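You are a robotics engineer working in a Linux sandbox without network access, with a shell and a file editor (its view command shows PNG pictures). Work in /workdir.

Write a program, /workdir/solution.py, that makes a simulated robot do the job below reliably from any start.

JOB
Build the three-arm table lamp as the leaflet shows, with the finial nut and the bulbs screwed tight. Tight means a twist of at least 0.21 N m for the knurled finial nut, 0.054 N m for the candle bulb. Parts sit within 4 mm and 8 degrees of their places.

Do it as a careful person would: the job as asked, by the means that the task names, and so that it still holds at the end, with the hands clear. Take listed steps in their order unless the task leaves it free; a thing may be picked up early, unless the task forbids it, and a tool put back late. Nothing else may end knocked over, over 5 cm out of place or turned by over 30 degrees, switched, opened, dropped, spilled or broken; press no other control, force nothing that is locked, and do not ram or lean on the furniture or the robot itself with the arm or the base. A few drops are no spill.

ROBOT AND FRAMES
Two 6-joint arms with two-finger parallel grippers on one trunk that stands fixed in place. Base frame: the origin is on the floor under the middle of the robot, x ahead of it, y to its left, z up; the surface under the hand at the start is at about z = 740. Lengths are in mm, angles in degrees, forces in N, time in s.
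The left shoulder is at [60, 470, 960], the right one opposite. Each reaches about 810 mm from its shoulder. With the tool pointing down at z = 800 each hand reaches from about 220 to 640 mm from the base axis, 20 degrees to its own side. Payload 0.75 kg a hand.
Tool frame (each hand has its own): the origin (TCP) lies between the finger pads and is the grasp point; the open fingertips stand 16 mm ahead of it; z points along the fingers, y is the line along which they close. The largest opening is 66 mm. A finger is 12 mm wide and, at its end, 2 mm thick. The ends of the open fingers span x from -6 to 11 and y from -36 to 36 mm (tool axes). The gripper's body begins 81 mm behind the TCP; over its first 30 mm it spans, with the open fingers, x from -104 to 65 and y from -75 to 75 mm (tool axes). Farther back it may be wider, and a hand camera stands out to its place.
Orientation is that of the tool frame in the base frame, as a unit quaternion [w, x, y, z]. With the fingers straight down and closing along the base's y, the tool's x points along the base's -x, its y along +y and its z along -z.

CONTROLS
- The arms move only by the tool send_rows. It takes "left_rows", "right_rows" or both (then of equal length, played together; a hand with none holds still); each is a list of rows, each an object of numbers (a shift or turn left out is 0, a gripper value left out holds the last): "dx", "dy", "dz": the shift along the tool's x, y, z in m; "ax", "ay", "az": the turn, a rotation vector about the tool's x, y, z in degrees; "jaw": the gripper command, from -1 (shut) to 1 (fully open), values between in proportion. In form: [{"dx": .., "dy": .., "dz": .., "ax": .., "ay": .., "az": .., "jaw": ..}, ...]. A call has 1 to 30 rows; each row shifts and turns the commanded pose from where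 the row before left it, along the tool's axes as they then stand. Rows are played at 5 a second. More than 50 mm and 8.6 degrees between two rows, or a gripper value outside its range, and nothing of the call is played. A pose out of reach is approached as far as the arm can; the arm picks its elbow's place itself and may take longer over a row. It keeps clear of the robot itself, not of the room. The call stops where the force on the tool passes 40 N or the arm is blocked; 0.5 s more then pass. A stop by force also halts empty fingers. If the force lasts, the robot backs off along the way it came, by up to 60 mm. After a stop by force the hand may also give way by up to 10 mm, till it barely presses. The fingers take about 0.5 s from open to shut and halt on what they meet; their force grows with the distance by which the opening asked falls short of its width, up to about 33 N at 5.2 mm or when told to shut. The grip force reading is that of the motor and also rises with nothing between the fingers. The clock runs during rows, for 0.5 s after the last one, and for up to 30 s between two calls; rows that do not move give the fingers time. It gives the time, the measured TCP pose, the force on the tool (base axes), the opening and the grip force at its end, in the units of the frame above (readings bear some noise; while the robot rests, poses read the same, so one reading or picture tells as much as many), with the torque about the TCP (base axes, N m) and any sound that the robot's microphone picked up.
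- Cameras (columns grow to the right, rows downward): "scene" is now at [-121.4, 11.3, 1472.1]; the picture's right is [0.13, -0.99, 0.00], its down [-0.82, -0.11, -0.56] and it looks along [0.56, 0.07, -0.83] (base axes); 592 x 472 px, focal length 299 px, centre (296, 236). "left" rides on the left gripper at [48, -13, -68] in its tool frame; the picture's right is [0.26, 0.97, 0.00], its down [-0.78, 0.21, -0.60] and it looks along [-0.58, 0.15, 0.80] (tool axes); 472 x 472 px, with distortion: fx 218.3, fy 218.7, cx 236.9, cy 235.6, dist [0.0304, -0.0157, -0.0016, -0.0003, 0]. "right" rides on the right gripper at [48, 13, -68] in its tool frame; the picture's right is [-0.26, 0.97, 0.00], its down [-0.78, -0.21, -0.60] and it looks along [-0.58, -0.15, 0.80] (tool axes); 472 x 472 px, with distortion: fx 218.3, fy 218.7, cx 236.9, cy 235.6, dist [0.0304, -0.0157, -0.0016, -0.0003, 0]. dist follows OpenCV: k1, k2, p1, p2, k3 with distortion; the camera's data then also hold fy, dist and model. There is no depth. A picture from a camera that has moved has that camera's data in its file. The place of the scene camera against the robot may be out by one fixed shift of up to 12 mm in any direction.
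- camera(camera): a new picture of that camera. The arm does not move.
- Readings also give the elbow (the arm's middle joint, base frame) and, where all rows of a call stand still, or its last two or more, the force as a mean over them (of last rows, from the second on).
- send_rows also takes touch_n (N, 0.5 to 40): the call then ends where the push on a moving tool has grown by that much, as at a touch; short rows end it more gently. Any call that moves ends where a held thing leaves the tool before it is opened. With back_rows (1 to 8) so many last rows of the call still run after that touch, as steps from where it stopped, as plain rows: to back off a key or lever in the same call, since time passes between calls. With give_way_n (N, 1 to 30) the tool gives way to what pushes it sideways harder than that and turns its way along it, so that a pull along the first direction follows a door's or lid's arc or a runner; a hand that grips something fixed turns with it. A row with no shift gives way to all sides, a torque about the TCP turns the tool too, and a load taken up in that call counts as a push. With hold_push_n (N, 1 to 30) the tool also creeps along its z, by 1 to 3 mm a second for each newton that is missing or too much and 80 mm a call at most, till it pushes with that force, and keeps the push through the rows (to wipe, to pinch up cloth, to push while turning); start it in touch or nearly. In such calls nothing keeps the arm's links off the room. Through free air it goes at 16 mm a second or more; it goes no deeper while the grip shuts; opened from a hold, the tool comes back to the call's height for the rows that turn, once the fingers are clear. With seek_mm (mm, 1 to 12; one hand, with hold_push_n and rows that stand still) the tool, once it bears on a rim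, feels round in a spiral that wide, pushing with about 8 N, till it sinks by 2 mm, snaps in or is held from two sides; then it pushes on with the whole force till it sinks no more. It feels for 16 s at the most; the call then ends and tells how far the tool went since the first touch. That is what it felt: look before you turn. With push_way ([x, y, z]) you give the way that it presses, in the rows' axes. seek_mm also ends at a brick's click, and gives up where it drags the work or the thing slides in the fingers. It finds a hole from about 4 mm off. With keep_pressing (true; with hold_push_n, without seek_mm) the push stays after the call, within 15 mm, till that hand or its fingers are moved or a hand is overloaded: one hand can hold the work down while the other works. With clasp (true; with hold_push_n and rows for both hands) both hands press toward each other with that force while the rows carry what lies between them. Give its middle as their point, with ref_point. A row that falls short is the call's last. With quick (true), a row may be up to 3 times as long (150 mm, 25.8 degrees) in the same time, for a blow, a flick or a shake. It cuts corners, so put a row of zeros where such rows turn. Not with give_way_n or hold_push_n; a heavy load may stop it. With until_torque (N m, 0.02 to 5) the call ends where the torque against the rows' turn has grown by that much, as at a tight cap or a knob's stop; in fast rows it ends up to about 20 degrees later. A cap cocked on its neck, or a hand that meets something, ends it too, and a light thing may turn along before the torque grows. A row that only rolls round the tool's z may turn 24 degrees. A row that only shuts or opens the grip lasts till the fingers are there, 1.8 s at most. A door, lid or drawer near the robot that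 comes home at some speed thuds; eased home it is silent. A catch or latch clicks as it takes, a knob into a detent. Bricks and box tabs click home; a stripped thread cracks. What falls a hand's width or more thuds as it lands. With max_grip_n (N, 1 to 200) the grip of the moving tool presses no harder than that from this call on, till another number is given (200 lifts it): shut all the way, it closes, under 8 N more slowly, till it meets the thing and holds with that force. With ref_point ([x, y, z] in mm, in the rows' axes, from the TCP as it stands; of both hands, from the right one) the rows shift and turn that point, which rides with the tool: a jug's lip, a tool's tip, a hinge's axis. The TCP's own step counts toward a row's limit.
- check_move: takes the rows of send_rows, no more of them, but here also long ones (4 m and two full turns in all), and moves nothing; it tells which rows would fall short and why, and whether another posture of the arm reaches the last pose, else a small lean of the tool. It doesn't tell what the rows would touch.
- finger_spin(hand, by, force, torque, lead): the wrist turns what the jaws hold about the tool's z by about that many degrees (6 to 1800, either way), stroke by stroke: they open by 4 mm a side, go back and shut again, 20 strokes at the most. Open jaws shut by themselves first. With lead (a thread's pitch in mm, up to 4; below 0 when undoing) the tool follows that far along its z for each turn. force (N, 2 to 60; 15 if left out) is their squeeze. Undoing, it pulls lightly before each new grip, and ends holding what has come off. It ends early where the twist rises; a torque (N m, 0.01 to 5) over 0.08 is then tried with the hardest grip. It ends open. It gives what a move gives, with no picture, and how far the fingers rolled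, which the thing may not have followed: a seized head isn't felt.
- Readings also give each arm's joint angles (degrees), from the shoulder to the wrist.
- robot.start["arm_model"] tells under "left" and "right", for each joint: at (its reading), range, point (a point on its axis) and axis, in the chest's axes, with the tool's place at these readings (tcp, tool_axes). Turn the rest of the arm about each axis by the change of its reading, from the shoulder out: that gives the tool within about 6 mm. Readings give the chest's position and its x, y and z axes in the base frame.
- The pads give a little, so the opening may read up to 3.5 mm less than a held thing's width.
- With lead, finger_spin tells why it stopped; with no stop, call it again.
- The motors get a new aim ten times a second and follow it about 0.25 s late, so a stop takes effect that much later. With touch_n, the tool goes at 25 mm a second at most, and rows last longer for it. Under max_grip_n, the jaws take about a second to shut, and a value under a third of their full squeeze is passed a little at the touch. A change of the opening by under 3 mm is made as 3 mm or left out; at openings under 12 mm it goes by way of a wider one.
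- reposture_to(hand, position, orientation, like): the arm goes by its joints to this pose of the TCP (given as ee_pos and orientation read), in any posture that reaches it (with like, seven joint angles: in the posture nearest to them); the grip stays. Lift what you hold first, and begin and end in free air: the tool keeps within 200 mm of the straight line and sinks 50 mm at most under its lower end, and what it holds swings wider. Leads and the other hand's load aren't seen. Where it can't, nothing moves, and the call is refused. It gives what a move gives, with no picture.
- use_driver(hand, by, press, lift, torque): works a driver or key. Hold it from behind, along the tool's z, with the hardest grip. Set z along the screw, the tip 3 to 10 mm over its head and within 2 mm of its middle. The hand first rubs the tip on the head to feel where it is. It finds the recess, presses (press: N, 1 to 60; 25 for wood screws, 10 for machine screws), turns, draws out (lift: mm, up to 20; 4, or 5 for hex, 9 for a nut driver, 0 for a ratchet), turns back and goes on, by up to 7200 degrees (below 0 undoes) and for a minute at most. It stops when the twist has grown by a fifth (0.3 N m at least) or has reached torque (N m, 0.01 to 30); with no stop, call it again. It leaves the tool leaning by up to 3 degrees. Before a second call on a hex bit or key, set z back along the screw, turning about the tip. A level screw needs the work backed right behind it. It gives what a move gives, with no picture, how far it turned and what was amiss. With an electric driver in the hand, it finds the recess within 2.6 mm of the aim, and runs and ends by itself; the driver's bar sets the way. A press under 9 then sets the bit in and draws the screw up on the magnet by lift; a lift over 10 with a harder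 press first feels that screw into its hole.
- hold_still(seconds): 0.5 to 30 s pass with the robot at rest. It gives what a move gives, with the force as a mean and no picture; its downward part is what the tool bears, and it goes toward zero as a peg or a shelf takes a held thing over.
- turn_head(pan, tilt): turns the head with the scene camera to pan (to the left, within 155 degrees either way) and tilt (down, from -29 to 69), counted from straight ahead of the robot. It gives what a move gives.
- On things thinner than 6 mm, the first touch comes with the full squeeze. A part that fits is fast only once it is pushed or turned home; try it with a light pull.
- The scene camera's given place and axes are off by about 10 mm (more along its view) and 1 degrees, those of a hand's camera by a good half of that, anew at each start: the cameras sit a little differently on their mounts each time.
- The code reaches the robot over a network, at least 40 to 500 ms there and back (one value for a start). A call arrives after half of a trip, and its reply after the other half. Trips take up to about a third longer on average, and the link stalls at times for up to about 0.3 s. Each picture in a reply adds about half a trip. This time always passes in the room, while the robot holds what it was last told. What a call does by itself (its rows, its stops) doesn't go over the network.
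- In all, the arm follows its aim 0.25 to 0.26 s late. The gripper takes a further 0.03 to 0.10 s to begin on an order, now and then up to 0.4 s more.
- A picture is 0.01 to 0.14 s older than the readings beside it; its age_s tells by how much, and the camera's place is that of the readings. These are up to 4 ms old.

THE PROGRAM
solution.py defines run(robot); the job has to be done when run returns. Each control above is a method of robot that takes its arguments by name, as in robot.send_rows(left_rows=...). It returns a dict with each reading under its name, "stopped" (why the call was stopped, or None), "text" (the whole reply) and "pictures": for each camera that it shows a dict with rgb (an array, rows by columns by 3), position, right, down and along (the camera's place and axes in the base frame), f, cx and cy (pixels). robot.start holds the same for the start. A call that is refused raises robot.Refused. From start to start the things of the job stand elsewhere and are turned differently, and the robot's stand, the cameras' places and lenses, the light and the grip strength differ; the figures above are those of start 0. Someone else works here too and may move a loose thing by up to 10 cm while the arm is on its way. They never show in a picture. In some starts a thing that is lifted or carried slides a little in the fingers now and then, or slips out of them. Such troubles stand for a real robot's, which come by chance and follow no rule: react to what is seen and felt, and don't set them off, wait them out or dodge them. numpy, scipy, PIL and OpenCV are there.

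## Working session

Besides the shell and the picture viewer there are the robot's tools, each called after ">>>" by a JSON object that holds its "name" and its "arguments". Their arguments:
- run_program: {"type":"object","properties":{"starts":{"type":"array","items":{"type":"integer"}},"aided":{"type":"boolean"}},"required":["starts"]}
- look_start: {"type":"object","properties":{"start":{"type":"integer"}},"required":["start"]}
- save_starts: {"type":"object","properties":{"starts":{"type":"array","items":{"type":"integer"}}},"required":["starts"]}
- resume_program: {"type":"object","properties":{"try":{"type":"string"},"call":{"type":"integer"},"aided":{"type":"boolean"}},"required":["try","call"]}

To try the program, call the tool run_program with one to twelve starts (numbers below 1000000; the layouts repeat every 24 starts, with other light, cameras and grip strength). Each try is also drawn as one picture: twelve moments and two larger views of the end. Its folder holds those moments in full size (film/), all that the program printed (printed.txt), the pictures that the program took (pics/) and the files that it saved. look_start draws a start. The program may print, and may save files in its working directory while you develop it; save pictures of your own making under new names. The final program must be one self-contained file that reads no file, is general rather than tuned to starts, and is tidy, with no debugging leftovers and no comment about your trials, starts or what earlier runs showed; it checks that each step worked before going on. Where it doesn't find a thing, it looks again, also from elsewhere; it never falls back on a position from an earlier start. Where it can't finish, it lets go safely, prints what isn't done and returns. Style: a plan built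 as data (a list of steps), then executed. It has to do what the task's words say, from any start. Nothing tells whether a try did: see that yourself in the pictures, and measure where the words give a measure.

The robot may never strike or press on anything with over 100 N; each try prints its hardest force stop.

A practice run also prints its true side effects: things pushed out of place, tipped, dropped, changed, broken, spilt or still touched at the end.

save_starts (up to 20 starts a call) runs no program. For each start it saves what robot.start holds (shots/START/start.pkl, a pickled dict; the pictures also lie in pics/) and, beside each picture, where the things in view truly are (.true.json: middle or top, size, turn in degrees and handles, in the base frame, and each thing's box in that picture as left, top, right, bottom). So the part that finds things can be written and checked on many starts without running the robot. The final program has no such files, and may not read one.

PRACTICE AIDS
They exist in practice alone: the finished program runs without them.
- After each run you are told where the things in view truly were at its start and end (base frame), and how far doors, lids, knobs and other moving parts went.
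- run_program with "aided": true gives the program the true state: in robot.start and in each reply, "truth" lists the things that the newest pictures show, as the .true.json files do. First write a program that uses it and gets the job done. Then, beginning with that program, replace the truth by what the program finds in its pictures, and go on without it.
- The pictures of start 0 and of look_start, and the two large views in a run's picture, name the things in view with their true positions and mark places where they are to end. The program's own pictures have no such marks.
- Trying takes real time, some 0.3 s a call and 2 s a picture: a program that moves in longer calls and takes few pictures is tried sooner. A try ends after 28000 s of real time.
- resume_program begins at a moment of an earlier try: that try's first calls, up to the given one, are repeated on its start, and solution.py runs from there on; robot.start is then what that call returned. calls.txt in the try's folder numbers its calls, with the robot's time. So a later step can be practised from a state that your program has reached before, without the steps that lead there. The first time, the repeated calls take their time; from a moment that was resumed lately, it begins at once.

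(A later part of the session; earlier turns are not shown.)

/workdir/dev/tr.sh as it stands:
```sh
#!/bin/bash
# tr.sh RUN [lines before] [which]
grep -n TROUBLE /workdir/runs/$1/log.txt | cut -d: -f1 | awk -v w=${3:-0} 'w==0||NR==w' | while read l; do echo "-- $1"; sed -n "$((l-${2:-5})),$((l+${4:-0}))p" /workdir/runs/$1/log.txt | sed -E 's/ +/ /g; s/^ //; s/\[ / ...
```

>>> {"name": "run_program", "arguments": {"starts": [32,33,34,35,36,37,38,39,40,41,42,43], "aided": true}}

```text
start 32: the program ran to its end; ended at 2546 s after 1053 calls; force stops 0; side effects: none; picture: runs/056_start32/film.png
truly, at the start (base frame, mm): lamp foot middle [513.0, 0.0, 829.0], turned -90.0 degrees; brass stem middle [330.0, -194.0, 767.0], turned 7.0 degrees; china bead middle [402.0, 80.0, 764.0], turned 67.0 degrees; lamp hub middle [423.0, 150.0, 762.0], turned -90.0 degrees; hub cover middle [361.0, -2.0, 756.0], turned 135.0 degrees; lamp arm middle [383.0, -212.0, 800.0], turned -90.0 degrees; drip pan middle [393.0, 238.0, 755.0], turned -90.0 degrees; candle sleeve middle [500.0, 110.0, 763.0], turned -39.0 degrees; tulip shade middle [396.0, 416.0, 774.0], turned -102.0 degrees; lamp arm middle [478.0, -212.0, 800.0], turned -90.0 degrees; drip pan middle [488.0, 238.0, 755.0], turned -90.0 degrees; candle sleeve middle [578.0, 105.0, 763.0], turned 71.0 degrees; tulip shade middle [424.0, 321.0, 783.0], turned 174.0 degrees; lamp arm middle [573.0, -212.0, 800.0], turned -90.0 degrees; drip pan middle [591.0, 226.0, 755.0], turned 104.0 degrees; candle sleeve middle [587.0, -118.0, 763.0], turned 154.0 degrees
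truly, at the end (base frame, mm): lamp foot middle [381.0, -58.0, 829.0], turned -103.0 degrees; brass stem middle [381.0, -59.0, 803.0], turned 126.0 degrees; china bead middle [381.0, -58.0, 836.0], turned 122.0 degrees; lamp hub middle [382.0, -58.0, 864.0], turned 88.0 degrees; hub cover middle [381.0, -58.0, 892.0], turned -2.0 degrees; lamp arm middle [324.0, -87.0, 883.0], turned -154.0 degrees; drip pan middle [465.0, -115.0, 895.0], turned 142.0 degrees; tulip shade middle [293.0, -103.0, 927.0], turned 105.0 degrees; lamp arm middle [435.0, -94.0, 883.0], turned -35.0 degrees; drip pan middle [293.0, -103.0, 895.0], turned 65.0 degrees; candle sleeve middle [386.0, 42.0, 907.0], turned -53.0 degrees; tulip shade middle [465.0, -115.0, 927.0], turned 98.0 degrees; lamp arm middle [384.0, 6.0, 883.0], turned 88.0 degrees; drip pan middle [386.0, 42.0, 895.0], turned -4.0 degrees; tulip shade middle [387.0, 42.0, 927.0], turned -137.0 degrees; knurled finial nut middle [381.0, -58.0, 915.0], turned 46.0 degrees
The lamp is built.

start 33: the program ran to its end; ended at 2449 s after 1113 calls; force stops 0; side effects: none; picture: runs/056_start33/film.png
truly, at the start (base frame, mm): lamp foot middle [413.0, 100.0, 829.0], turned -90.0 degrees; brass stem middle [358.0, -16.0, 767.0], turned -6.0 degrees; china bead middle [273.0, 185.0, 764.0], turned -90.0 degrees; lamp hub middle [323.0, 250.0, 762.0], turned -90.0 degrees; hub cover middle [278.0, 102.0, 756.0], turned 17.0 degrees; lamp arm middle [283.0, -112.0, 800.0], turned -90.0 degrees; drip pan middle [293.0, 338.0, 755.0], turned -90.0 degrees; candle sleeve middle [380.0, 254.0, 763.0], turned -170.0 degrees; tulip shade middle [300.0, 480.0, 779.0], turned 14.0 degrees; lamp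 arm middle [378.0, -112.0, 800.0], turned -90.0 degrees; drip pan middle [388.0, 338.0, 755.0], turned -90.0 degrees; candle sleeve middle [423.0, 198.0, 763.0], turned -25.0 degrees; tulip shade middle [412.0, 522.0, 774.0], turned 85.0 degrees; lamp arm middle [473.0, -112.0, 800.0], turned -90.0 degrees; drip pan middle [483.0, 338.0, 755.0], turned -90.0 degrees; candle sleeve middle [439.0, -13.0, 763.0], turned -38.0 degrees
truly, at the end (base frame, mm): lamp foot middle [329.0, 50.0, 829.0], turned -105.0 degrees; brass stem middle [328.0, 50.0, 803.0], turned 34.0 degrees; lamp hub middle [329.0, 50.0, 864.0], turned 29.0 degrees; hub cover middle [329.0, 50.0, 892.0], turned 68.0 degrees; lamp arm middle [387.0, 79.0, 883.0], turned 26.0 degrees; drip pan middle [419.0, 95.0, 895.0], turned -106.0 degrees; tulip shade middle [328.0, -51.0, 927.0], turned -104.0 degrees; lamp arm middle [274.0, 84.0, 883.0], turned 149.0 degrees; drip pan middle [245.0, 102.0, 895.0], turned -82.0 degrees; tulip shade middle [245.0, 101.0, 927.0], turned 11.0 degrees; lamp arm middle [328.0, -15.0, 883.0], turned -91.0 degrees; drip pan middle [328.0, -51.0, 895.0], turned 168.0 degrees; candle sleeve middle [244.0, 103.0, 907.0], turned -61.0 degrees; tulip shade middle [421.0, 95.0, 927.0], turned 132.0 degrees; knurled finial nut middle [329.0, 50.0, 915.0], turned 139.0 degrees; candle bulb middle [244.0, 102.0, 943.0], turned -94.0 degrees
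The lamp is built.

start 34: the program ran to its end; ended at 2480 s after 1155 calls; force stops 0; side effects: none; picture: runs/056_start34/film.png
truly, at the start (base frame, mm): lamp foot middle [513.0, 50.0, 829.0], turned -90.0 degrees; brass stem middle [354.0, -62.0, 767.0], turned -171.0 degrees; china bead middle [389.0, 177.0, 764.0], turned 91.0 degrees; lamp hub middle [460.0, 162.0, 762.0], turned -90.0 degrees; hub cover middle [379.0, 46.0, 756.0], turned 142.0 degrees; lamp arm middle [383.0, -162.0, 800.0], turned -90.0 degrees; drip pan middle [393.0, 288.0, 755.0], turned -90.0 degrees; candle sleeve middle [509.0, 226.0, 763.0], turned -23.0 degrees; tulip shade middle [358.0, 380.0, 783.0], turned 126.0 degrees; lamp arm middle [478.0, -162.0, 800.0], turned -90.0 degrees; drip pan middle [488.0, 288.0, 755.0], turned -90.0 degrees; candle sleeve middle [580.0, 150.0, 763.0], turned -101.0 degrees; tulip shade middle [671.0, 313.0, 783.0], turned -45.0 degrees; lamp arm middle [573.0, -162.0, 800.0], turned -90.0 degrees; drip pan middle [583.0, 288.0, 755.0], turned -90.0 degrees; candle sleeve middle [513.0, -54.0, 763.0], turned -59.0 degrees
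truly, at the end (base frame, mm): lamp foot middle [381.0, 44.0, 829.0], turned -80.0 degrees; brass stem middle [380.0, 44.0, 803.0], turned -150.0 degrees; china bead middle [380.0, 44.0, 836.0], turned -178.0 degrees; lamp hub middle [381.0, 44.0, 864.0], turned 39.0 degrees; hub cover middle [381.0, 44.0, 892.0], turned -141.0 degrees; lamp arm middle [433.0, 81.0, 883.0], turned 34.0 degrees; drip pan middle [288.0, 80.0, 895.0], turned 69.0 degrees; tulip shade middle [464.0, 100.0, 927.0], turned -26.0 degrees; lamp arm middle [391.0, -20.0, 883.0], turned -81.0 degrees; drip pan middle [397.0, -55.0, 895.0], turned 169.0 degrees; tulip shade middle [288.0, 79.0, 927.0], turned -92.0 degrees; lamp arm middle [321.0, 67.0, 883.0], turned 159.0 degrees; drip pan middle [464.0, 100.0, 895.0], turned 137.0 degrees; tulip shade middle [398.0, -56.0, 927.0], turned 33.0 degrees; knurled finial nut middle [381.0, 44.0, 915.0], turned 145.0 degrees; candle bulb middle [287.0, 79.0, 943.0], turned -90.0 degrees
At mount pan 2 - the pan isn't where it was
The lamp is built.

start 35: the program ran to its end; ended at 2698 s after 1245 calls; force stops 0; side effects: none; picture: runs/056_start35/film.png
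truly, at the start (base frame, mm): lamp foot middle [523.0, -2.0, 829.0], turned -91.0 degrees; brass stem middle [448.0, -111.0, 767.0], turned 158.0 degrees; china bead middle [398.0, 82.0, 764.0], turned -89.0 degrees; lamp hub middle [513.0, 148.0, 762.0], turned -32.0 degrees; hub cover middle [383.0, 8.0, 756.0], turned -91.0 degrees; lamp arm middle [390.0, -212.0, 800.0], turned -91.0 degrees; drip pan middle [407.0, 238.0, 755.0], turned -91.0 degrees; candle sleeve middle [371.0, 164.0, 763.0], turned 136.0 degrees; tulip shade middle [433.0, 464.0, 774.0], turned -84.0 degrees; lamp arm middle [485.0, -214.0, 800.0], turned -91.0 degrees; drip pan middle [502.0, 236.0, 755.0], turned -91.0 degrees; candle sleeve middle [423.0, -52.0, 763.0], turned -92.0 degrees; tulip shade middle [503.0, 436.0, 767.0], turned -6.0 degrees; lamp arm middle [580.0, -215.0, 800.0], turned -91.0 degrees; drip pan middle [597.0, 235.0, 755.0], turned -91.0 degrees; candle sleeve middle [617.0, -89.0, 763.0], turned -91.0 degrees
truly, at the end (base frame, mm): lamp foot middle [389.0, -58.0, 829.0], turned -90.0 degrees; brass stem middle [390.0, -58.0, 803.0], turned -157.0 degrees; lamp hub middle [389.0, -58.0, 864.0], turned -47.0 degrees; hub cover middle [389.0, -58.0, 892.0], turned 148.0 degrees; lamp arm middle [326.0, -71.0, 883.0], turned -168.0 degrees; drip pan middle [456.0, -133.0, 895.0], turned -162.0 degrees; tulip shade middle [292.0, -79.0, 927.0], turned -9.0 degrees; lamp arm middle [412.0, 2.0, 883.0], turned 68.0 degrees; drip pan middle [292.0, -79.0, 895.0], turned -121.0 degrees; tulip shade middle [457.0, -132.0, 927.0], turned -149.0 degrees; lamp arm middle [432.0, -106.0, 883.0], turned -49.0 degrees; drip pan middle [426.0, 35.0, 894.0], turned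 -80.0 degrees; tulip shade middle [427.0, 34.0, 926.0], turned 158.0 degrees; knurled finial nut middle [389.0, -58.0, 915.0], turned -19.0 degrees; candle bulb middle [426.0, 36.0, 943.0], turned 167.0 degrees; candle bulb middle [455.0, -133.0, 943.0], turned -121.0 degrees
At mount bead - the left hand was stopped: stopped in row 23 (left hand): the held thing left the tool; the commanded pose is now the measured one
At draw_foot - the left hand was stopped: stopped in row 7 (left hand): the held thing left the tool; the commanded pose is now the measured one
At mount shade 3 - the left hand was stopped: stopped in row 7 (left hand): the held thing left the tool; the commanded pose is now the measured one
The lamp is built.

start 36: the program ran to its end; ended at 2163 s after 1035 calls; force stops 0; side effects: none; picture: runs/056_start36/film.png
truly, at the start (base frame, mm): lamp foot middle [423.0, -97.0, 829.0], turned -90.0 degrees; brass stem middle [368.0, -206.0, 767.0], turned 36.0 degrees; china bead middle [305.0, -19.0, 764.0], turned 91.0 degrees; lamp hub middle [334.0, 53.0, 762.0], turned -90.0 degrees; hub cover middle [285.0, -136.0, 756.0], turned 159.0 degrees; lamp arm middle [292.0, -309.0, 800.0], turned -90.0 degrees; drip pan middle [304.0, 141.0, 755.0], turned -90.0 degrees; candle sleeve middle [399.0, 75.0, 763.0], turned -92.0 degrees; tulip shade middle [307.0, 252.0, 783.0], turned -112.0 degrees; lamp arm middle [387.0, -309.0, 800.0], turned -90.0 degrees; drip pan middle [399.0, 141.0, 755.0], turned -90.0 degrees; candle sleeve middle [518.0, -18.0, 763.0], turned -90.0 degrees; tulip shade middle [444.0, 230.0, 783.0], turned 23.0 degrees; lamp arm middle [482.0, -310.0, 800.0], turned -90.0 degrees; drip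 pan middle [494.0, 140.0, 755.0], turned -90.0 degrees; candle sleeve middle [464.0, -229.0, 763.0], turned 172.0 degrees
truly, at the end (base frame, mm): lamp foot middle [322.0, -111.0, 829.0], turned -92.0 degrees; brass stem middle [321.0, -111.0, 803.0], turned 130.0 degrees; china bead middle [322.0, -111.0, 836.0], turned -22.0 degrees; lamp hub middle [322.0, -111.0, 864.0], turned -126.0 degrees; hub cover middle [322.0, -111.0, 892.0], turned -60.0 degrees; lamp arm middle [299.0, -51.0, 883.0], turned 110.0 degrees; drip pan middle [258.0, -189.0, 895.0], turned 29.0 degrees; tulip shade middle [422.0, -123.0, 927.0], turned 113.0 degrees; drip pan middle [287.0, -18.0, 895.0], turned -74.0 degrees; tulip shade middle [259.0, -190.0, 927.0], turned -97.0 degrees; lamp arm middle [281.0, -161.0, 883.0], turned -131.0 degrees; drip pan middle [422.0, -122.0, 895.0], turned -178.0 degrees; tulip shade middle [288.0, -18.0, 927.0], turned 14.0 degrees; knurled finial nut middle [322.0, -111.0, 915.0], turned -64.0 degrees; candle bulb middle [258.0, -188.0, 943.0], turned -53.0 degrees; candle bulb middle [287.0, -17.0, 943.0], turned -93.0 degrees
At mount pan 3 - the left hand was stopped: stopped in row 25 (left hand): the held thing left the tool; the commanded pose is now the measured one
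The lamp is built.

start 37: the program ran to its end; ended at 2704 s after 1112 calls; force stops 0; side effects: none; picture: runs/056_start37/film.png
truly, at the start (base frame, mm): lamp foot middle [461.0, -7.0, 829.0], turned -90.0 degrees; brass stem middle [278.0, -117.0, 767.0], turned 124.0 degrees; china bead middle [321.0, 78.0, 764.0], turned -90.0 degrees; lamp hub middle [371.0, 143.0, 762.0], turned -90.0 degrees; hub cover middle [323.0, -11.0, 756.0], turned 122.0 degrees; lamp arm middle [330.0, -219.0, 800.0], turned -90.0 degrees; drip pan middle [325.0, 240.0, 755.0], turned 121.0 degrees; candle sleeve middle [439.0, 91.0, 763.0], turned 109.0 degrees; tulip shade middle [309.0, 433.0, 767.0], turned -172.0 degrees; lamp arm middle [425.0, -219.0, 800.0], turned -90.0 degrees; drip pan middle [436.0, 231.0, 755.0], turned -90.0 degrees; candle sleeve middle [556.0, 72.0, 763.0], turned -90.0 degrees; tulip shade middle [423.0, 419.0, 774.0], turned -159.0 degrees; lamp arm middle [520.0, -220.0, 800.0], turned -90.0 degrees; drip pan middle [519.0, 228.0, 755.0], turned -37.0 degrees; candle sleeve middle [561.0, -113.0, 763.0], turned -170.0 degrees
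truly, at the end (base frame, mm): lamp foot middle [343.0, -50.0, 829.0], turned -97.0 degrees; brass stem middle [343.0, -50.0, 803.0], turned -149.0 degrees; china bead middle [344.0, -50.0, 836.0], turned -113.0 degrees; lamp hub middle [344.0, -50.0, 864.0], turned -159.0 degrees; hub cover middle [342.0, -50.0, 892.0], turned 124.0 degrees; lamp arm middle [357.0, 13.0, 883.0], turned 76.0 degrees; drip pan middle [250.0, -86.0, 895.0], turned 11.0 degrees; tulip shade middle [421.0, -114.0, 927.0], turned -35.0 degrees; lamp arm middle [283.0, -73.0, 883.0], turned -159.0 degrees; drip pan middle [367.0, 48.0, 894.0], turned -132.0 degrees; candle sleeve middle [366.0, 48.0, 906.0], turned -118.0 degrees; tulip shade middle [251.0, -87.0, 927.0], turned -131.0 degrees; lamp arm middle [393.0, -91.0, 883.0], turned -40.0 degrees; drip pan middle [421.0, -114.0, 895.0], turned 17.0 degrees; tulip shade middle [368.0, 47.0, 926.0], turned -6.0 degrees; knurled finial nut middle [343.0, -50.0, 915.0], turned 123.0 degrees
The lamp is built.

start 38: the program ran to its end; ended at 2959 s after 1268 calls; force stops 0; side effects: none; picture: runs/056_start38/film.png
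truly, at the start (base frame, mm): lamp foot middle [493.0, -90.0, 829.0], turned -89.0 degrees; brass stem middle [373.0, -120.0, 767.0], turned -90.0 degrees; china bead middle [405.0, 28.0, 764.0], turned -84.0 degrees; lamp hub middle [423.0, 100.0, 762.0], turned -90.0 degrees; hub cover middle [373.0, -42.0, 756.0], turned -90.0 degrees; lamp arm middle [383.0, -262.0, 800.0], turned -90.0 degrees; drip pan middle [332.0, 247.0, 755.0], turned 81.0 degrees; candle sleeve middle [533.0, 94.0, 763.0], turned 87.0 degrees; tulip shade middle [367.0, 375.0, 774.0], turned 98.0 degrees; lamp arm middle [478.0, -262.0, 800.0], turned -90.0 degrees; drip pan middle [488.0, 188.0, 755.0], turned -90.0 degrees; candle sleeve middle [501.0, 20.0, 763.0], turned 172.0 degrees; tulip shade middle [556.0, 336.0, 778.0], turned -82.0 degrees; lamp arm middle [573.0, -262.0, 800.0], turned -90.0 degrees; drip pan middle [583.0, 188.0, 755.0], turned -90.0 degrees; candle sleeve middle [332.0, -179.0, 763.0], turned -90.0 degrees
truly, at the end (base frame, mm): lamp foot middle [384.0, -129.0, 829.0], turned -95.0 degrees; brass stem middle [384.0, -129.0, 803.0], turned 66.0 degrees; china bead middle [384.0, -129.0, 836.0], turned -47.0 degrees; lamp hub middle [384.0, -128.0, 864.0], turned 104.0 degrees; hub cover middle [384.0, -128.0, 892.0], turned -107.0 degrees; lamp arm middle [369.0, -66.0, 883.0], turned 104.0 degrees; drip pan middle [481.0, -156.0, 895.0], turned -62.0 degrees; tulip shade middle [313.0, -195.0, 926.0], turned -34.0 degrees; lamp arm middle [338.0, -173.0, 883.0], turned -136.0 degrees; drip pan middle [312.0, -197.0, 894.0], turned 164.0 degrees; tulip shade middle [482.0, -155.0, 927.0], turned 27.0 degrees; lamp arm middle [446.0, -146.0, 883.0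], turned -16.0 degrees; drip pan middle [360.0, -30.0, 895.0], turned 158.0 degrees; tulip shade middle [361.0, -30.0, 927.0], turned 127.0 degrees; knurled finial nut middle [384.0, -129.0, 915.0], turned -107.0 degrees; candle bulb middle [480.0, -156.0, 943.0], turned -124.0 degrees
At mount hub - the lamp isn't where it was
At mount hub - the lamp isn't where it was
At mount hub - the lamp isn't where it was
At mount hub - the lamp isn't where it was
At mount hub - the lamp isn't where it was
The lamp is built.

start 39: the program ran to its end; ended at 2876 s after 1381 calls; force stops 0; side effects: none; picture: runs/056_start39/film.png
truly, at the start (base frame, mm): lamp foot middle [513.0, 50.0, 829.0], turned -90.0 degrees; brass stem middle [348.0, 185.0, 767.0], turned -65.0 degrees; china bead middle [375.0, 117.0, 764.0], turned 4.0 degrees; lamp hub middle [423.0, 200.0, 762.0], turned -90.0 degrees; hub cover middle [391.0, 43.0, 756.0], turned -144.0 degrees; lamp arm middle [383.0, -162.0, 800.0], turned -90.0 degrees; drip pan middle [393.0, 288.0, 755.0], turned -90.0 degrees; candle sleeve middle [510.0, 150.0, 763.0], turned -80.0 degrees; tulip shade middle [375.0, 467.0, 774.0], turned -156.0 degrees; lamp arm middle [478.0, -162.0, 800.0], turned -90.0 degrees; drip pan middle [488.0, 288.0, 755.0], turned -90.0 degrees; candle sleeve middle [608.0, 130.0, 763.0], turned -90.0 degrees; tulip shade middle [423.0, 365.0, 783.0], turned 157.0 degrees; lamp arm middle [573.0, -162.0, 800.0], turned -90.0 degrees; drip pan middle [583.0, 288.0, 755.0], turned -90.0 degrees; candle sleeve middle [636.0, -192.0, 763.0], turned 19.0 degrees
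truly, at the end (base frame, mm): lamp foot middle [380.0, 46.0, 829.0], turned -96.0 degrees; brass stem middle [380.0, 46.0, 803.0], turned -79.0 degrees; china bead middle [380.0, 46.0, 836.0], turned -15.0 degrees; lamp hub middle [380.0, 46.0, 864.0], turned -86.0 degrees; hub cover middle [380.0, 46.0, 892.0], turned 108.0 degrees; lamp arm middle [435.0, 79.0, 883.0], turned 30.0 degrees; drip pan middle [386.0, -54.0, 895.0], turned 153.0 degrees; tulip shade middle [292.0, 90.0, 927.0], turned -145.0 degrees; lamp arm middle [384.0, -18.0, 883.0], turned -87.0 degrees; drip pan middle [291.0, 90.0, 895.0], turned -18.0 degrees; candle sleeve middle [290.0, 90.0, 907.0], turned -125.0 degrees; tulip shade middle [467.0, 99.0, 927.0], turned -109.0 degrees; lamp arm middle [322.0, 74.0, 883.0], turned 154.0 degrees; drip pan middle [466.0, 98.0, 895.0], turned 115.0 degrees; tulip shade middle [387.0, -55.0, 927.0], turned 135.0 degrees; knurled finial nut middle [380.0, 46.0, 915.0], turned 160.0 degrees
At mount shade 1 - the shade won't go on
The lamp is built.

start 40: the program ran to its end; ended at 2741 s after 1185 calls; force stops 0; side effects: none; picture: runs/056_start40/film.png
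truly, at the start (base frame, mm): lamp foot middle [513.0, 0.0, 829.0], turned -90.0 degrees; brass stem middle [406.0, -104.0, 767.0], turned -128.0 degrees; china bead middle [377.0, 119.0, 764.0], turned 36.0 degrees; lamp hub middle [457.0, 159.0, 762.0], turned -178.0 degrees; hub cover middle [378.0, 19.0, 756.0], turned -109.0 degrees; lamp arm middle [383.0, -212.0, 800.0], turned -90.0 degrees; drip pan middle [329.0, 268.0, 755.0], turned 35.0 degrees; candle sleeve middle [611.0, 14.0, 763.0], turned -164.0 degrees; tulip shade middle [341.0, 401.0, 774.0], turned 170.0 degrees; lamp arm middle [478.0, -212.0, 800.0], turned -90.0 degrees; drip pan middle [472.0, 238.0, 755.0], turned 93.0 degrees; candle sleeve middle [608.0, 80.0, 763.0], turned -90.0 degrees; tulip shade middle [448.0, 420.0, 774.0], turned -70.0 degrees; lamp arm middle [573.0, -212.0, 800.0], turned -90.0 degrees; drip pan middle [550.0, 240.0, 755.0], turned -104.0 degrees; candle sleeve middle [531.0, -109.0, 763.0], turned 100.0 degrees
truly, at the end (base frame, mm): lamp foot middle [377.0, -55.0, 829.0], turned -112.0 degrees; brass stem middle [377.0, -55.0, 803.0], turned -47.0 degrees; china bead middle [377.0, -55.0, 836.0], turned 171.0 degrees; lamp hub middle [377.0, -55.0, 864.0], turned 81.0 degrees; hub cover middle [377.0, -55.0, 892.0], turned 176.0 degrees; lamp arm middle [391.0, 8.0, 883.0], turned 76.0 degrees; drip pan middle [453.0, -121.0, 895.0], turned -98.0 degrees; tulip shade middle [454.0, -122.0, 927.0], turned 69.0 degrees; lamp arm middle [426.0, -97.0, 883.0], turned -42.0 degrees; drip pan middle [283.0, -89.0, 895.0], turned 70.0 degrees; tulip shade middle [284.0, -89.0, 927.0], turned 141.0 degrees; lamp arm middle [316.0, -77.0, 883.0], turned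 -160.0 degrees; drip pan middle [400.0, 43.0, 895.0], turned -104.0 degrees; tulip shade middle [400.0, 44.0, 927.0], turned -136.0 degrees; knurled finial nut middle [377.0, -55.0, 915.0], turned 18.0 degrees; candle bulb middle [400.0, 43.0, 943.0], turned 177.0 degrees
At make_room - the nut isn't where it was
The lamp is built.

start 41: the program ran to its end; ended at 2774 s after 1095 calls; force stops 0; side effects: none; picture: runs/056_start41/film.png
truly, at the start (base frame, mm): lamp foot middle [528.0, 41.0, 829.0], turned -90.0 degrees; brass stem middle [394.0, -67.0, 767.0], turned -89.0 degrees; china bead middle [423.0, 110.0, 764.0], turned 79.0 degrees; lamp hub middle [437.0, 191.0, 762.0], turned -90.0 degrees; hub cover middle [400.0, 41.0, 756.0], turned 65.0 degrees; lamp arm middle [399.0, -171.0, 800.0], turned -90.0 degrees; drip pan middle [407.0, 279.0, 755.0], turned -90.0 degrees; candle sleeve middle [571.0, 207.0, 763.0], turned 173.0 degrees; tulip shade middle [406.0, 365.0, 783.0], turned -90.0 degrees; lamp arm middle [494.0, -171.0, 800.0], turned -90.0 degrees; drip pan middle [502.0, 279.0, 755.0], turned -90.0 degrees; candle sleeve middle [622.0, 122.0, 763.0], turned -90.0 degrees; tulip shade middle [366.0, 492.0, 774.0], turned -150.0 degrees; lamp arm middle [589.0, -171.0, 800.0], turned -90.0 degrees; drip pan middle [597.0, 279.0, 755.0], turned -90.0 degrees; candle sleeve middle [533.0, -74.0, 763.0], turned -46.0 degrees
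truly, at the end (base frame, mm): lamp foot middle [391.0, -37.0, 829.0], turned -84.0 degrees; brass stem middle [391.0, -37.0, 803.0], turned -61.0 degrees; lamp hub middle [391.0, -37.0, 864.0], turned -47.0 degrees; hub cover middle [391.0, -37.0, 892.0], turned -45.0 degrees; lamp arm middle [435.0, -84.0, 883.0], turned -47.0 degrees; drip pan middle [417.0, 60.0, 895.0], turned -111.0 degrees; tulip shade middle [294.0, -58.0, 927.0], turned 21.0 degrees; lamp arm middle [408.0, 25.0, 883.0], turned 75.0 degrees; drip pan middle [460.0, -110.0, 895.0], turned -161.0 degrees; candle sleeve middle [418.0, 60.0, 907.0], turned -157.0 degrees; tulip shade middle [460.0, -111.0, 927.0], turned -120.0 degrees; lamp arm middle [328.0, -51.0, 883.0], turned -169.0 degrees; drip pan middle [294.0, -58.0, 895.0], turned -152.0 degrees; tulip shade middle [417.0, 58.0, 927.0], turned 144.0 degrees; knurled finial nut middle [391.0, -37.0, 915.0], turned 106.0 degrees; candle bulb middle [293.0, -57.0, 943.0], turned -65.0 degrees
The lamp is built.

start 42: the program ran to its end; ended at 2907 s after 1378 calls; force stops 0; side effects: lamp bulb0 on the floor; picture: runs/056_start42/film.png
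truly, at the start (base frame, mm): lamp foot middle [456.0, 43.0, 829.0], turned -90.0 degrees; brass stem middle [282.0, -19.0, 767.0], turned -11.0 degrees; china bead middle [316.0, 129.0, 764.0], turned -90.0 degrees; lamp hub middle [384.0, 158.0, 762.0], turned -3.0 degrees; hub cover middle [316.0, 52.0, 756.0], turned -90.0 degrees; lamp arm middle [326.0, -168.0, 800.0], turned -90.0 degrees; drip pan middle [336.0, 282.0, 755.0], turned -90.0 degrees; candle sleeve middle [502.0, 142.0, 763.0], turned -62.0 degrees; tulip shade middle [324.0, 365.0, 783.0], turned 70.0 degrees; lamp arm middle [421.0, -169.0, 800.0], turned -90.0 degrees; drip pan middle [431.0, 282.0, 755.0], turned -90.0 degrees; candle sleeve middle [479.0, 206.0, 763.0], turned -81.0 degrees; tulip shade middle [363.0, 462.0, 774.0], turned -53.0 degrees; lamp arm middle [516.0, -169.0, 800.0], turned -90.0 degrees; drip pan middle [526.0, 281.0, 755.0], turned -90.0 degrees; candle sleeve middle [402.0, -88.0, 763.0], turned -177.0 degrees
truly, at the end (base frame, mm): lamp foot middle [335.0, 30.0, 829.0], turned -86.0 degrees; brass stem middle [336.0, 30.0, 803.0], turned 77.0 degrees; china bead middle [335.0, 30.0, 836.0], turned -120.0 degrees; lamp hub middle [335.0, 30.0, 864.0], turned 40.0 degrees; hub cover middle [335.0, 29.0, 892.0], turned -79.0 degrees; lamp arm middle [386.0, 70.0, 883.0], turned 38.0 degrees; drip pan middle [244.0, 68.0, 895.0], turned 178.0 degrees; candle sleeve middle [244.0, 68.0, 907.0], turned 44.0 degrees; tulip shade middle [324.0, 365.0, 783.0], turned 70.0 degrees; lamp arm middle [276.0, 54.0, 883.0], turned 157.0 degrees; drip pan middle [354.0, -69.0, 895.0], turned -131.0 degrees; candle sleeve middle [413.0, 93.0, 907.0], turned -11.0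 degrees; tulip shade middle [363.0, 462.0, 774.0], turned -53.0 degrees; lamp arm middle [347.0, -33.0, 883.0], turned -80.0 degrees; drip pan middle [413.0, 93.0, 895.0], turned 77.0 degrees; candle sleeve middle [353.0, -69.0, 907.0], turned -159.0 degrees
At mount bulb 3 - the bulb isn't on its seat
At mount bulb 3 - the bulb isn't to be found
At mount bulb 3 - the bulb isn't to be found
At mount bulb 3 - the bulb isn't to be found
At mount bulb 3 - the bulb isn't to be found
At mount bulb 3 - the bulb isn't to be found
At mount bulb 3 - the bulb isn't to be found
At mount bulb 3 - the bulb isn't to be found
Not done: mount bulb 3; tighten bulb; mount shade 1; mount shade 2; mount shade 3; finish

start 43: the program ran to its end; ended at 3246 s after 1512 calls; force stops 0; side effects: none; picture: runs/056_start43/film.png
truly, at the start (base frame, mm): lamp foot middle [462.0, -79.0, 829.0], turned -162.0 degrees; brass stem middle [390.0, -212.0, 767.0], turned -107.0 degrees; china bead middle [343.0, -4.0, 764.0], turned -91.0 degrees; lamp hub middle [338.0, 70.0, 762.0], turned -18.0 degrees; hub cover middle [342.0, -81.0, 756.0], turned -91.0 degrees; lamp arm middle [349.0, -301.0, 800.0], turned -91.0 degrees; drip pan middle [366.0, 149.0, 755.0], turned -91.0 degrees; candle sleeve middle [484.0, 59.0, 763.0], turned -91.0 degrees; tulip shade middle [339.0, 293.0, 779.0], turned 40.0 degrees; lamp arm middle [444.0, -303.0, 800.0], turned -91.0 degrees; drip pan middle [461.0, 147.0, 755.0], turned -91.0 degrees; candle sleeve middle [578.0, -13.0, 763.0], turned -91.0 degrees; tulip shade middle [469.0, 255.0, 783.0], turned 116.0 degrees; lamp arm middle [539.0, -304.0, 800.0], turned -91.0 degrees; drip pan middle [556.0, 146.0, 755.0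], turned -91.0 degrees; candle sleeve middle [489.0, -204.0, 763.0], turned 119.0 degrees
truly, at the end (base frame, mm): lamp foot middle [373.0, -131.0, 829.0], turned -164.0 degrees; brass stem middle [373.0, -131.0, 803.0], turned 12.0 degrees; china bead middle [373.0, -131.0, 836.0], turned -70.0 degrees; lamp hub middle [374.0, -131.0, 864.0], turned -139.0 degrees; hub cover middle [373.0, -131.0, 892.0], turned -27.0 degrees; lamp arm middle [323.0, -170.0, 883.0], turned -144.0 degrees; drip pan middle [469.0, -163.0, 895.0], turned -82.0 degrees; candle sleeve middle [361.0, -31.0, 907.0], turned -63.0 degrees; tulip shade middle [339.0, 294.0, 779.0], turned 40.0 degrees; lamp arm middle [365.0, -67.0, 883.0], turned 97.0 degrees; drip pan middle [294.0, -190.0, 895.0], turned 139.0 degrees; candle sleeve middle [295.0, -191.0, 907.0], turned -128.0 degrees; tulip shade middle [470.0, 255.0, 783.0], turned 116.0 degrees; lamp arm middle [435.0, -152.0, 883.0], turned -19.0 degrees; drip pan middle [362.0, -32.0, 895.0], turned -91.0 degrees; tulip shade middle [468.0, -162.0, 927.0], turned -154.0 degrees
At mount stem - the lamp isn't where it was
At mount shade 1 - the left hand was stopped: stopped in row 11 (left hand): the held thing left the tool; the commanded pose is now the measured one
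At mount shade 1 - the shade isn't to be found
At mount shade 1 - the shade isn't to be found
At mount shade 1 - the shade isn't to be found
At mount shade 1 - the shade isn't to be found
At mount shade 1 - the shade isn't to be found
At mount shade 1 - the shade isn't to be found
At mount shade 1 - the shade isn't to be found
Not done: mount shade 1; mount shade 2; mount shade 3; finish
```

```bash
cd /workdir/dev; ./tr.sh 056_start42 48 1 6
```

```text
-- 056_start42
920 locate_lamp arm [0.1 0.1 0.5 0 0 0.1] sup 0.49/0.46 n404 T [347 -34 883] tilt 0 relerr [-2.3 -1.3 0.9]
921 gr [359.4 -78.2 956.3] miss [0.3 0.3 0.9] 0.2 F [-5.1 -2.4 1.3] w 31.2
922 gr [359.4 -78.4 952.9] miss [0.3 0.1 0.3] 0.1 F [-1.1 -1.2 2.1] w 31.2
923 gr [359.4 -78.5 951.9] miss [0.3 -0 2.1] 0.6 F [-1.9 -1.5 5.9] w 31.2
924 gr [359.7 -78 951.7] miss [0.6 0.4 4.7] 0.8 F [-2.6 -2.4 7.4] w 31.2
924 PECK bulb [-1.5 1.2] [-1.1 2 -1.3] False
925 gr [360.7 -81.1 967.3] miss [0.1 -0.2 1.1] 0.4 F [1.1 1.3 -4.4] w 31.2
926 gr [359.7 -80 957.6] miss [-0.9 1 -0.5] 0.1 F [-0.7 -0.7 2] w 31.2
927 gr [360.2 -81.1 953.9] miss [-0.4 -0.1 -0.9] 0.3 F [-0.4 -0.2 1.8] w 31.2
928 gr [360.2 -81.2 952.2] miss [-0.4 -0.2 0.2] 0.1 F [-5 -2.5 1.4] w 31.2
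929 gr [360.5 -81.3 952] miss [-0.1 -0.3 2.8] 0.1 F [-6.3 -3.7 4.2] w 31.2
930 gr [360.5 -80.7 951.5] miss [-0 0.3 5.1] 0.3 F [-1.9 -2.7 7.8] w 31.2
930 PECK bulb [0 -1.2] [-0.1 -0.8 -1.6] False
931 gr [359.1 -79.6 965.4] miss [0.3 -0.4 -0.8] 0.2 F [2.9 1.9 -3.9] w 31.2
932 gr [359 -79 959.6] miss [0.2 0.2 1.5] 0.1 F [0.4 0.3 1.2] w 31.2
933 gr [359 -78.9 956.9] miss [0.2 0.3 0.1] 0.2 F [1.5 -0.4 1.6] w 31.2
934 gr [358.9 -79.2 954.2] miss [0.1 0 0.2] 0.1 F [0.8 0.3 1.3] w 31.2
935 gr [358.9 -79 951.7] miss [0 0.2 0.5] 0.2 F [-0.1 0.4 4.2] w 31.2
936 gr [359.4 -78.6 951.6] miss [0.5 0.6 3.2] 0.1 F [-5.8 -3.8 6.6] w 31.2
937 gr [359.8 -78.3 951.8] miss [1 0.9 6.2] 0.7 F [-2.6 -0.8 8.7] w 31.2
937 PECK bulb [-1.8 0.5] [-0.9 1.7 -1.2] False
938 gr [359.6 -78.8 968.1] miss [1 0.6 1.9] 0.7 F [4 2.8 -4] w 31.2
939 kept bulb 0.84 31
939 lamp [0.1 0.2 1.3 0 0 0.1] sup 0.38/0.42 n1013 T [335 30 829] tilt 0 err [3.9 -0.2 1.4]
939 locate_lamp arm [0.1 -0.1 0.5 0 0 0.2] sup 0.51/0.51 n453 T [347 -33 883] tilt 0 relerr [-2.1 -1.3 0.9]
940 gr [359.2 -79.9 958.4] miss [0.2 -0.5 0.2] 0.3 F [-3.4 -2.6 1.5] w 31.2
941 kept bulb 0.80 31
941 lamp [-0.2 0.3 1.3 0 -0.1 -0.1] sup 0.35/0.36 n1027 T [335 30 829] tilt 0 err [3.9 -0.1 1.3]
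941 locate_lamp arm [0.2 0.1 0.3 0 -0.1 0.1] sup 0.48/0.46 n391 T [347 -33 883] tilt 0 relerr [-2 -1.3 0.8]
942 gr [359.1 -79.2 954] miss [0.1 -0.1 -1.5] 0.1 F [-3.8 -2.7 2] w 31.2
943 gr [358.7 -78.9 951.4] miss [-0.3 0.2 -1.3] 0.4 F [-1.3 -1.7 2.4] w 31.2
944 gr [359 -78.9 951.3] miss [0 0.2 1.4] 0.7 F [-5 -2.1 7.5] w 31.2
945 gr [359.3 -78.9 951.2] miss [0.2 0.3 4.1] 0.7 F [-2.4 -1.6 8.4] w 31.2
945 PECK bulb [-2 0.2] [-2.1 0.7 -1.8] False
946 gr [362 -81.7 965.3] miss [-0.6 -0.3 -0.8] 0.4 F [0.9 1.2 -4.7] w 31.2
947 gr [362.1 -81.4 956.7] miss [-0.4 0 -1.4] 0.4 F [0.1 -0.2 2.3] w 31.2
948 gr [362.4 -81.1 952.5] miss [-0.1 0.3 -1.4] 0.1 F [0.1 -0.1 2] w 31.2
949 gr [363.2 -80.8 950.9] miss [0.7 0.6 -0.2] 0.2 F [-1.5 -1.4 1.3] w 31.2
950 gr [363 -81.7 949.8] miss [0.5 -0.3 1.5] 0.3 F [0.2 0.1 4.2] w 31.2
951 gr [363.4 -81.7 949.7] miss [0.9 -0.3 4.2] 0.4 F [-5.5 -4.2 6] w 31.2
951 PECK bulb [1.5 -2] [2.2 -2.1 -3.3] True
952 gr [363.5 -81.8 949.5] miss [0.2 -0.3 4.6] 0.4 F [-0.5 -1.6 7.2] w 31.2
953 kept bulb 0.79 31
954 gr [363.9 -82 949.7] miss [0.1 -0 -0] 0.2 F [0.4 -1.2 4.4] w 31.2
956 gr [395.9 -119.5 954.9] miss [-0.1 0.3 -0.7] 0.2 F [-4.5 -1.3 1] w 49.1
957 lamp [0.4 0.4 1.9 -0.3 -0.2 0.3] sup 0.33/0.33 n1206 T [335 30 829] tilt 0 err [4.3 -0.6 1.4]
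957 locate_lamp arm [0.7 1.3 0.1 0 -0.3 -0.7] sup 0.41/0.41 n411 T [347 -33 883] tilt 0 relerr [-1 -1.7 0.8]
957 find_on_seat bulb [-0.3 0.3 -1.5 -0.1 -0.2 0] sup 0.08/0.08 n84
957 TROUBLE the bulb isn't on its seat
957 SEARCH bulb [355.1 -69.9 954.3]
958 swing right 1 [392.5 -135.6 944.6] [28 25 89 46 75 70] miss [0.4 -1.7 0.8]
960 swing right 3 [339.7 -40.3 954.7] [52 28 71 13 75 108] miss [1.3 0.6 0]
962 swing right 1 [270.5 -68.3 941.2] [63 21 84 -1 75 61] miss [0.8 1.6 2.2]
964 swing right 1 [310.6 -143.9 938.3] [53 13 96 0 71 -9] miss [-1.7 0.1 -0.7]
966 swing right 1 [354.5 -201.9 908.6] [37 9 110 14 54 -64] miss [-0.7 -0.3 -1.8]
```

```bash
cd /workdir/dev; ./tr.sh 056_start43 26 2 30
```

```text
-- 056_start43
1065 examine shade [7.5 -0.2 5.6 0.1 14.7 0.3] sup 0.09/0.09 n235 T [470 255 783] tilt 0 relerr [-45.3 -460.1 293]
1065 note_load shade [0.2 0 0.3 -0 -0.9 -0] sup 0.09/0.09 n233 T [470 255 783] tilt 0 relerr [-45.3 -460.3 293]
1065 kept shade 0.91 74
1065 lamp [1.1 -0.4 2.4 -0.2 -0.1 -0.1] sup 0.51/0.51 n599 T [366 -135 829] tilt 0 err [-1.5 1.7 2.2]
1065 locate_lamp arm [0.5 -0.6 0.1 0 -0.1 0.2] sup 0.46/0.46 n219 T [430 -147 883] tilt 0 relerr [-0 0.1 1.3]
1066 gl [459 -132.9 1051.8] miss [-1.2 -0.4 -0.1] 0.4 F [-1.9 1.8 0.5] w 45.0
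1067 gl [459.6 -132.7 1036.9] miss [-0.6 -0.1 0.1] 0.7 F [2 -2.9 1.7] w 45.0
1068 kept shade 0.87 74
1068 lamp [0 0.7 1.8 -0.3 -0 -0.2] sup 0.52/0.51 n1294 T [366 -135 829] tilt 0 err [-1.2 1.9 1.7]
1068 locate_lamp arm [0.3 -0.1 -0 0 -0.1 -0.2] sup 0.50/0.51 n426 T [430 -147 883] tilt 0 relerr [-0.2 0.3 1.3]
1069 gl [459.5 -132.3 1029.3] miss [-1 -0.1 1.1] 0.3 F [1.5 -3.4 2.4] w 45.0
1070 kept shade 0.87 74
1070 lamp [-0.3 0.4 1.9 -0.3 0 0.1] sup 0.51/0.50 n1278 T [366 -135 829] tilt 0 err [-1.3 1.9 1.8]
1070 locate_lamp arm [0.3 -0.2 -0 0 -0 -0.1] sup 0.48/0.49 n424 T [430 -147 883] tilt 0 relerr [-0.3 0.3 1.3]
1071 gl [460.9 -132.2 1028.4] miss [0.5 0 1.7] 0.2 F [1.1 -1.5 1.5] w 45.0
1072 gl [461.1 -131.6 1025.1] miss [0.7 0.6 1.1] 0.2 F [10.8 -11.3 -1] w 45.0
1073 gl [460.7 -132.1 1022.2] miss [0.3 0.1 1.1] 0.3 F [-0.6 -0.1 1.2] w 45.0
1074 gl [460.8 -132.5 1020.6] miss [0.4 -0.3 2.3] 0.5 F [1.7 -0.2 1.3] w 45.0
1075 gl [460.5 -132.2 1015.5] miss [0.1 -0 -0] 0.2 F [-1 1.4 1.3] w 45.0
1075 PECK shade [0 0] [0.2 -0.1 -7.8] True
1076 gl [461.1 -131.8 1002] miss [0.5 0.6 0.6] 0.3 F [2.6 -1.8 2.4] w 45.0
1077 kept shade 0.49 74
1077 examine shade [-0.2 -0 -1.7 0.1 -2.1 0.1] sup 0.78/0.78 n73 T [470 255 783] tilt 0 relerr [-5.8 -404.5 209]
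1077 note_load shade [0 0 -0.1 0 0.1 0] sup 0.13/0.13 n224 T [470 255 783] tilt 0 relerr [-5.8 -404.5 209]
1077 kept shade 0.91 85
1078 STOPPED stopped in row 11 (left hand): the held thing left the tool; the commanded pose is now the measured one
1078 TROUBLE the left hand was stopped: stopped in row 11 (left hand): the held thing left the tool; the commanded pose is now the measured 
1079 gl [460.1 -130.4 1051.8] miss [-0.1 2.1 3.9] 0.6 F [-8.3 7.7 -1.9] w 0.0
1079 SEARCH foot [365 -132.5 830.9]
1080 swing left 1 [298.7 479.3 1074.9] [-2 -22 109 1 93 -1] miss [0.4 2.7 -6.8]
1081 swing right 1 [363.8 -163.8 1064.8] [35 2 92 24 69 122] miss [-1.2 0.8 -0.6]
1083 swing right 1 [251.2 -196 1040.3] [55 -5 100 -1 84 28] miss [-0.8 1.8 1.3]
1085 swing right 1 [364.5 -263.5 1037.9] [34 2 92 -1 85 -53] miss [-0.5 -0.4 -1.1]
1087 swing right 1 [478.5 -197.4 1039.1] [33 30 51 -1 98 -114] miss [0.6 0.4 0.1]
1090 swing right 1 [300.9 -19.5 1039] [62 34 44 -2 101 125] miss [1.2 0.1 0]
1091 find_lamp foot [5.5 3.9 -1.2 -0 -0 -8.9] sup 0.36/0.43 n4715 T [373 -131 829] tilt 0 err [-2.5 2.3 0.7]
1091 find_lamp foot [5.5 3.9 -1.2 0 -0 -8.9] sup 0.36/0.43 n4715 T [373 -131 829] tilt 0 err [-2.5 2.3 0.7]
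1091 find_lamp foot [74.9 45.6 -1.8 0 -0 38.9] sup 0.10/0.11 n4702 T [373 -131 829] tilt 0 err [66.9 44.2 0.1]
1091 find_lamp foot [35.4 77.9 -0.6 -0 0 -25] sup 0.05/0.07 n4259 T [373 -131 829] tilt 0 err [27.3 76.2 1.3]
1091 FOUND foot [370.5 -128.7 829.7] [0 -0 1] T [373 -131 829] tilt 0 err [-2.5 2.3 0.7]
1091 SEARCH shade [470.5 -144.4 961.7]
1092 swing right 3 [471.2 -112.4 956.6] [37 33 63 11 74 128] miss [0.7 -1.4 2]
1094 swing right 3 [506 -205.7 942.8] [15 41 62 43 90 74] miss [-1.4 2.7 -1]
1096 swing right 3 [428.3 -219 940.1] [34 19 87 -1 73 -23] miss [0.5 -0.5 1.1]
1098 swing right 1 [470.2 -276.4 909.9] [19 20 94 15 61 -75] miss [-0.3 -0.2 -0.5]
1100 swing right 1 [535.4 -258.8 910.1] [18 38 63 14 82 -101] miss [-1 -0.2 -0.3]
1102 swing right 1 [299.4 -467.4 1080.9] [0 -22 108 0 94 -1] miss [-0.5 -0.4 -1.3]
1103 swing left 1 [444.1 441.9 978.6] [18 -5 119 -36 50 -130] miss [3.3 -8.3 0.5]
1105 swing left 1 [512.4 376.9 1011.7] [25 27 69 -32 96 -71] miss [-2.2 -0.5 2.7]
1107 swing left 1 [410 341.5 1002.4] [36 8 98 -29 85 -69] miss [1.6 -0.6 2.7]
1109 swing left 1 [511.9 269.8 1011.5] [16 43 37 23 114 -51] miss [-1.8 0.8 -1.1]
1111 swing left 1 [370.1 488.6 1009.6] [-26 -3 111 37 86 -5] miss [0 2.1 -3.9]
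1113 swing left 1 [450.2 175.9 1022.6] [30 21 70 18 81 -6] miss [-0.6 -2.4 10]
1115 swing left 1 [266.9 272.3 1025.4] [60 -10 112 -21 86 8] miss [1.8 -2.7 3.8]
1117 swing left 1 [406 180.8 1004.5] [44 13 85 -8 74 25] miss [-1 1.9 -3.1]
1119 swing left 1 [417.7 165.7 986.4] [26 33 64 37 99 26] miss [-0.3 -0.7 -1.2]
1121 swing left 1 [504.9 139.4 1004.7] [22 21 88 62 51 76] miss [-1.1 -0.5 3.2]
```

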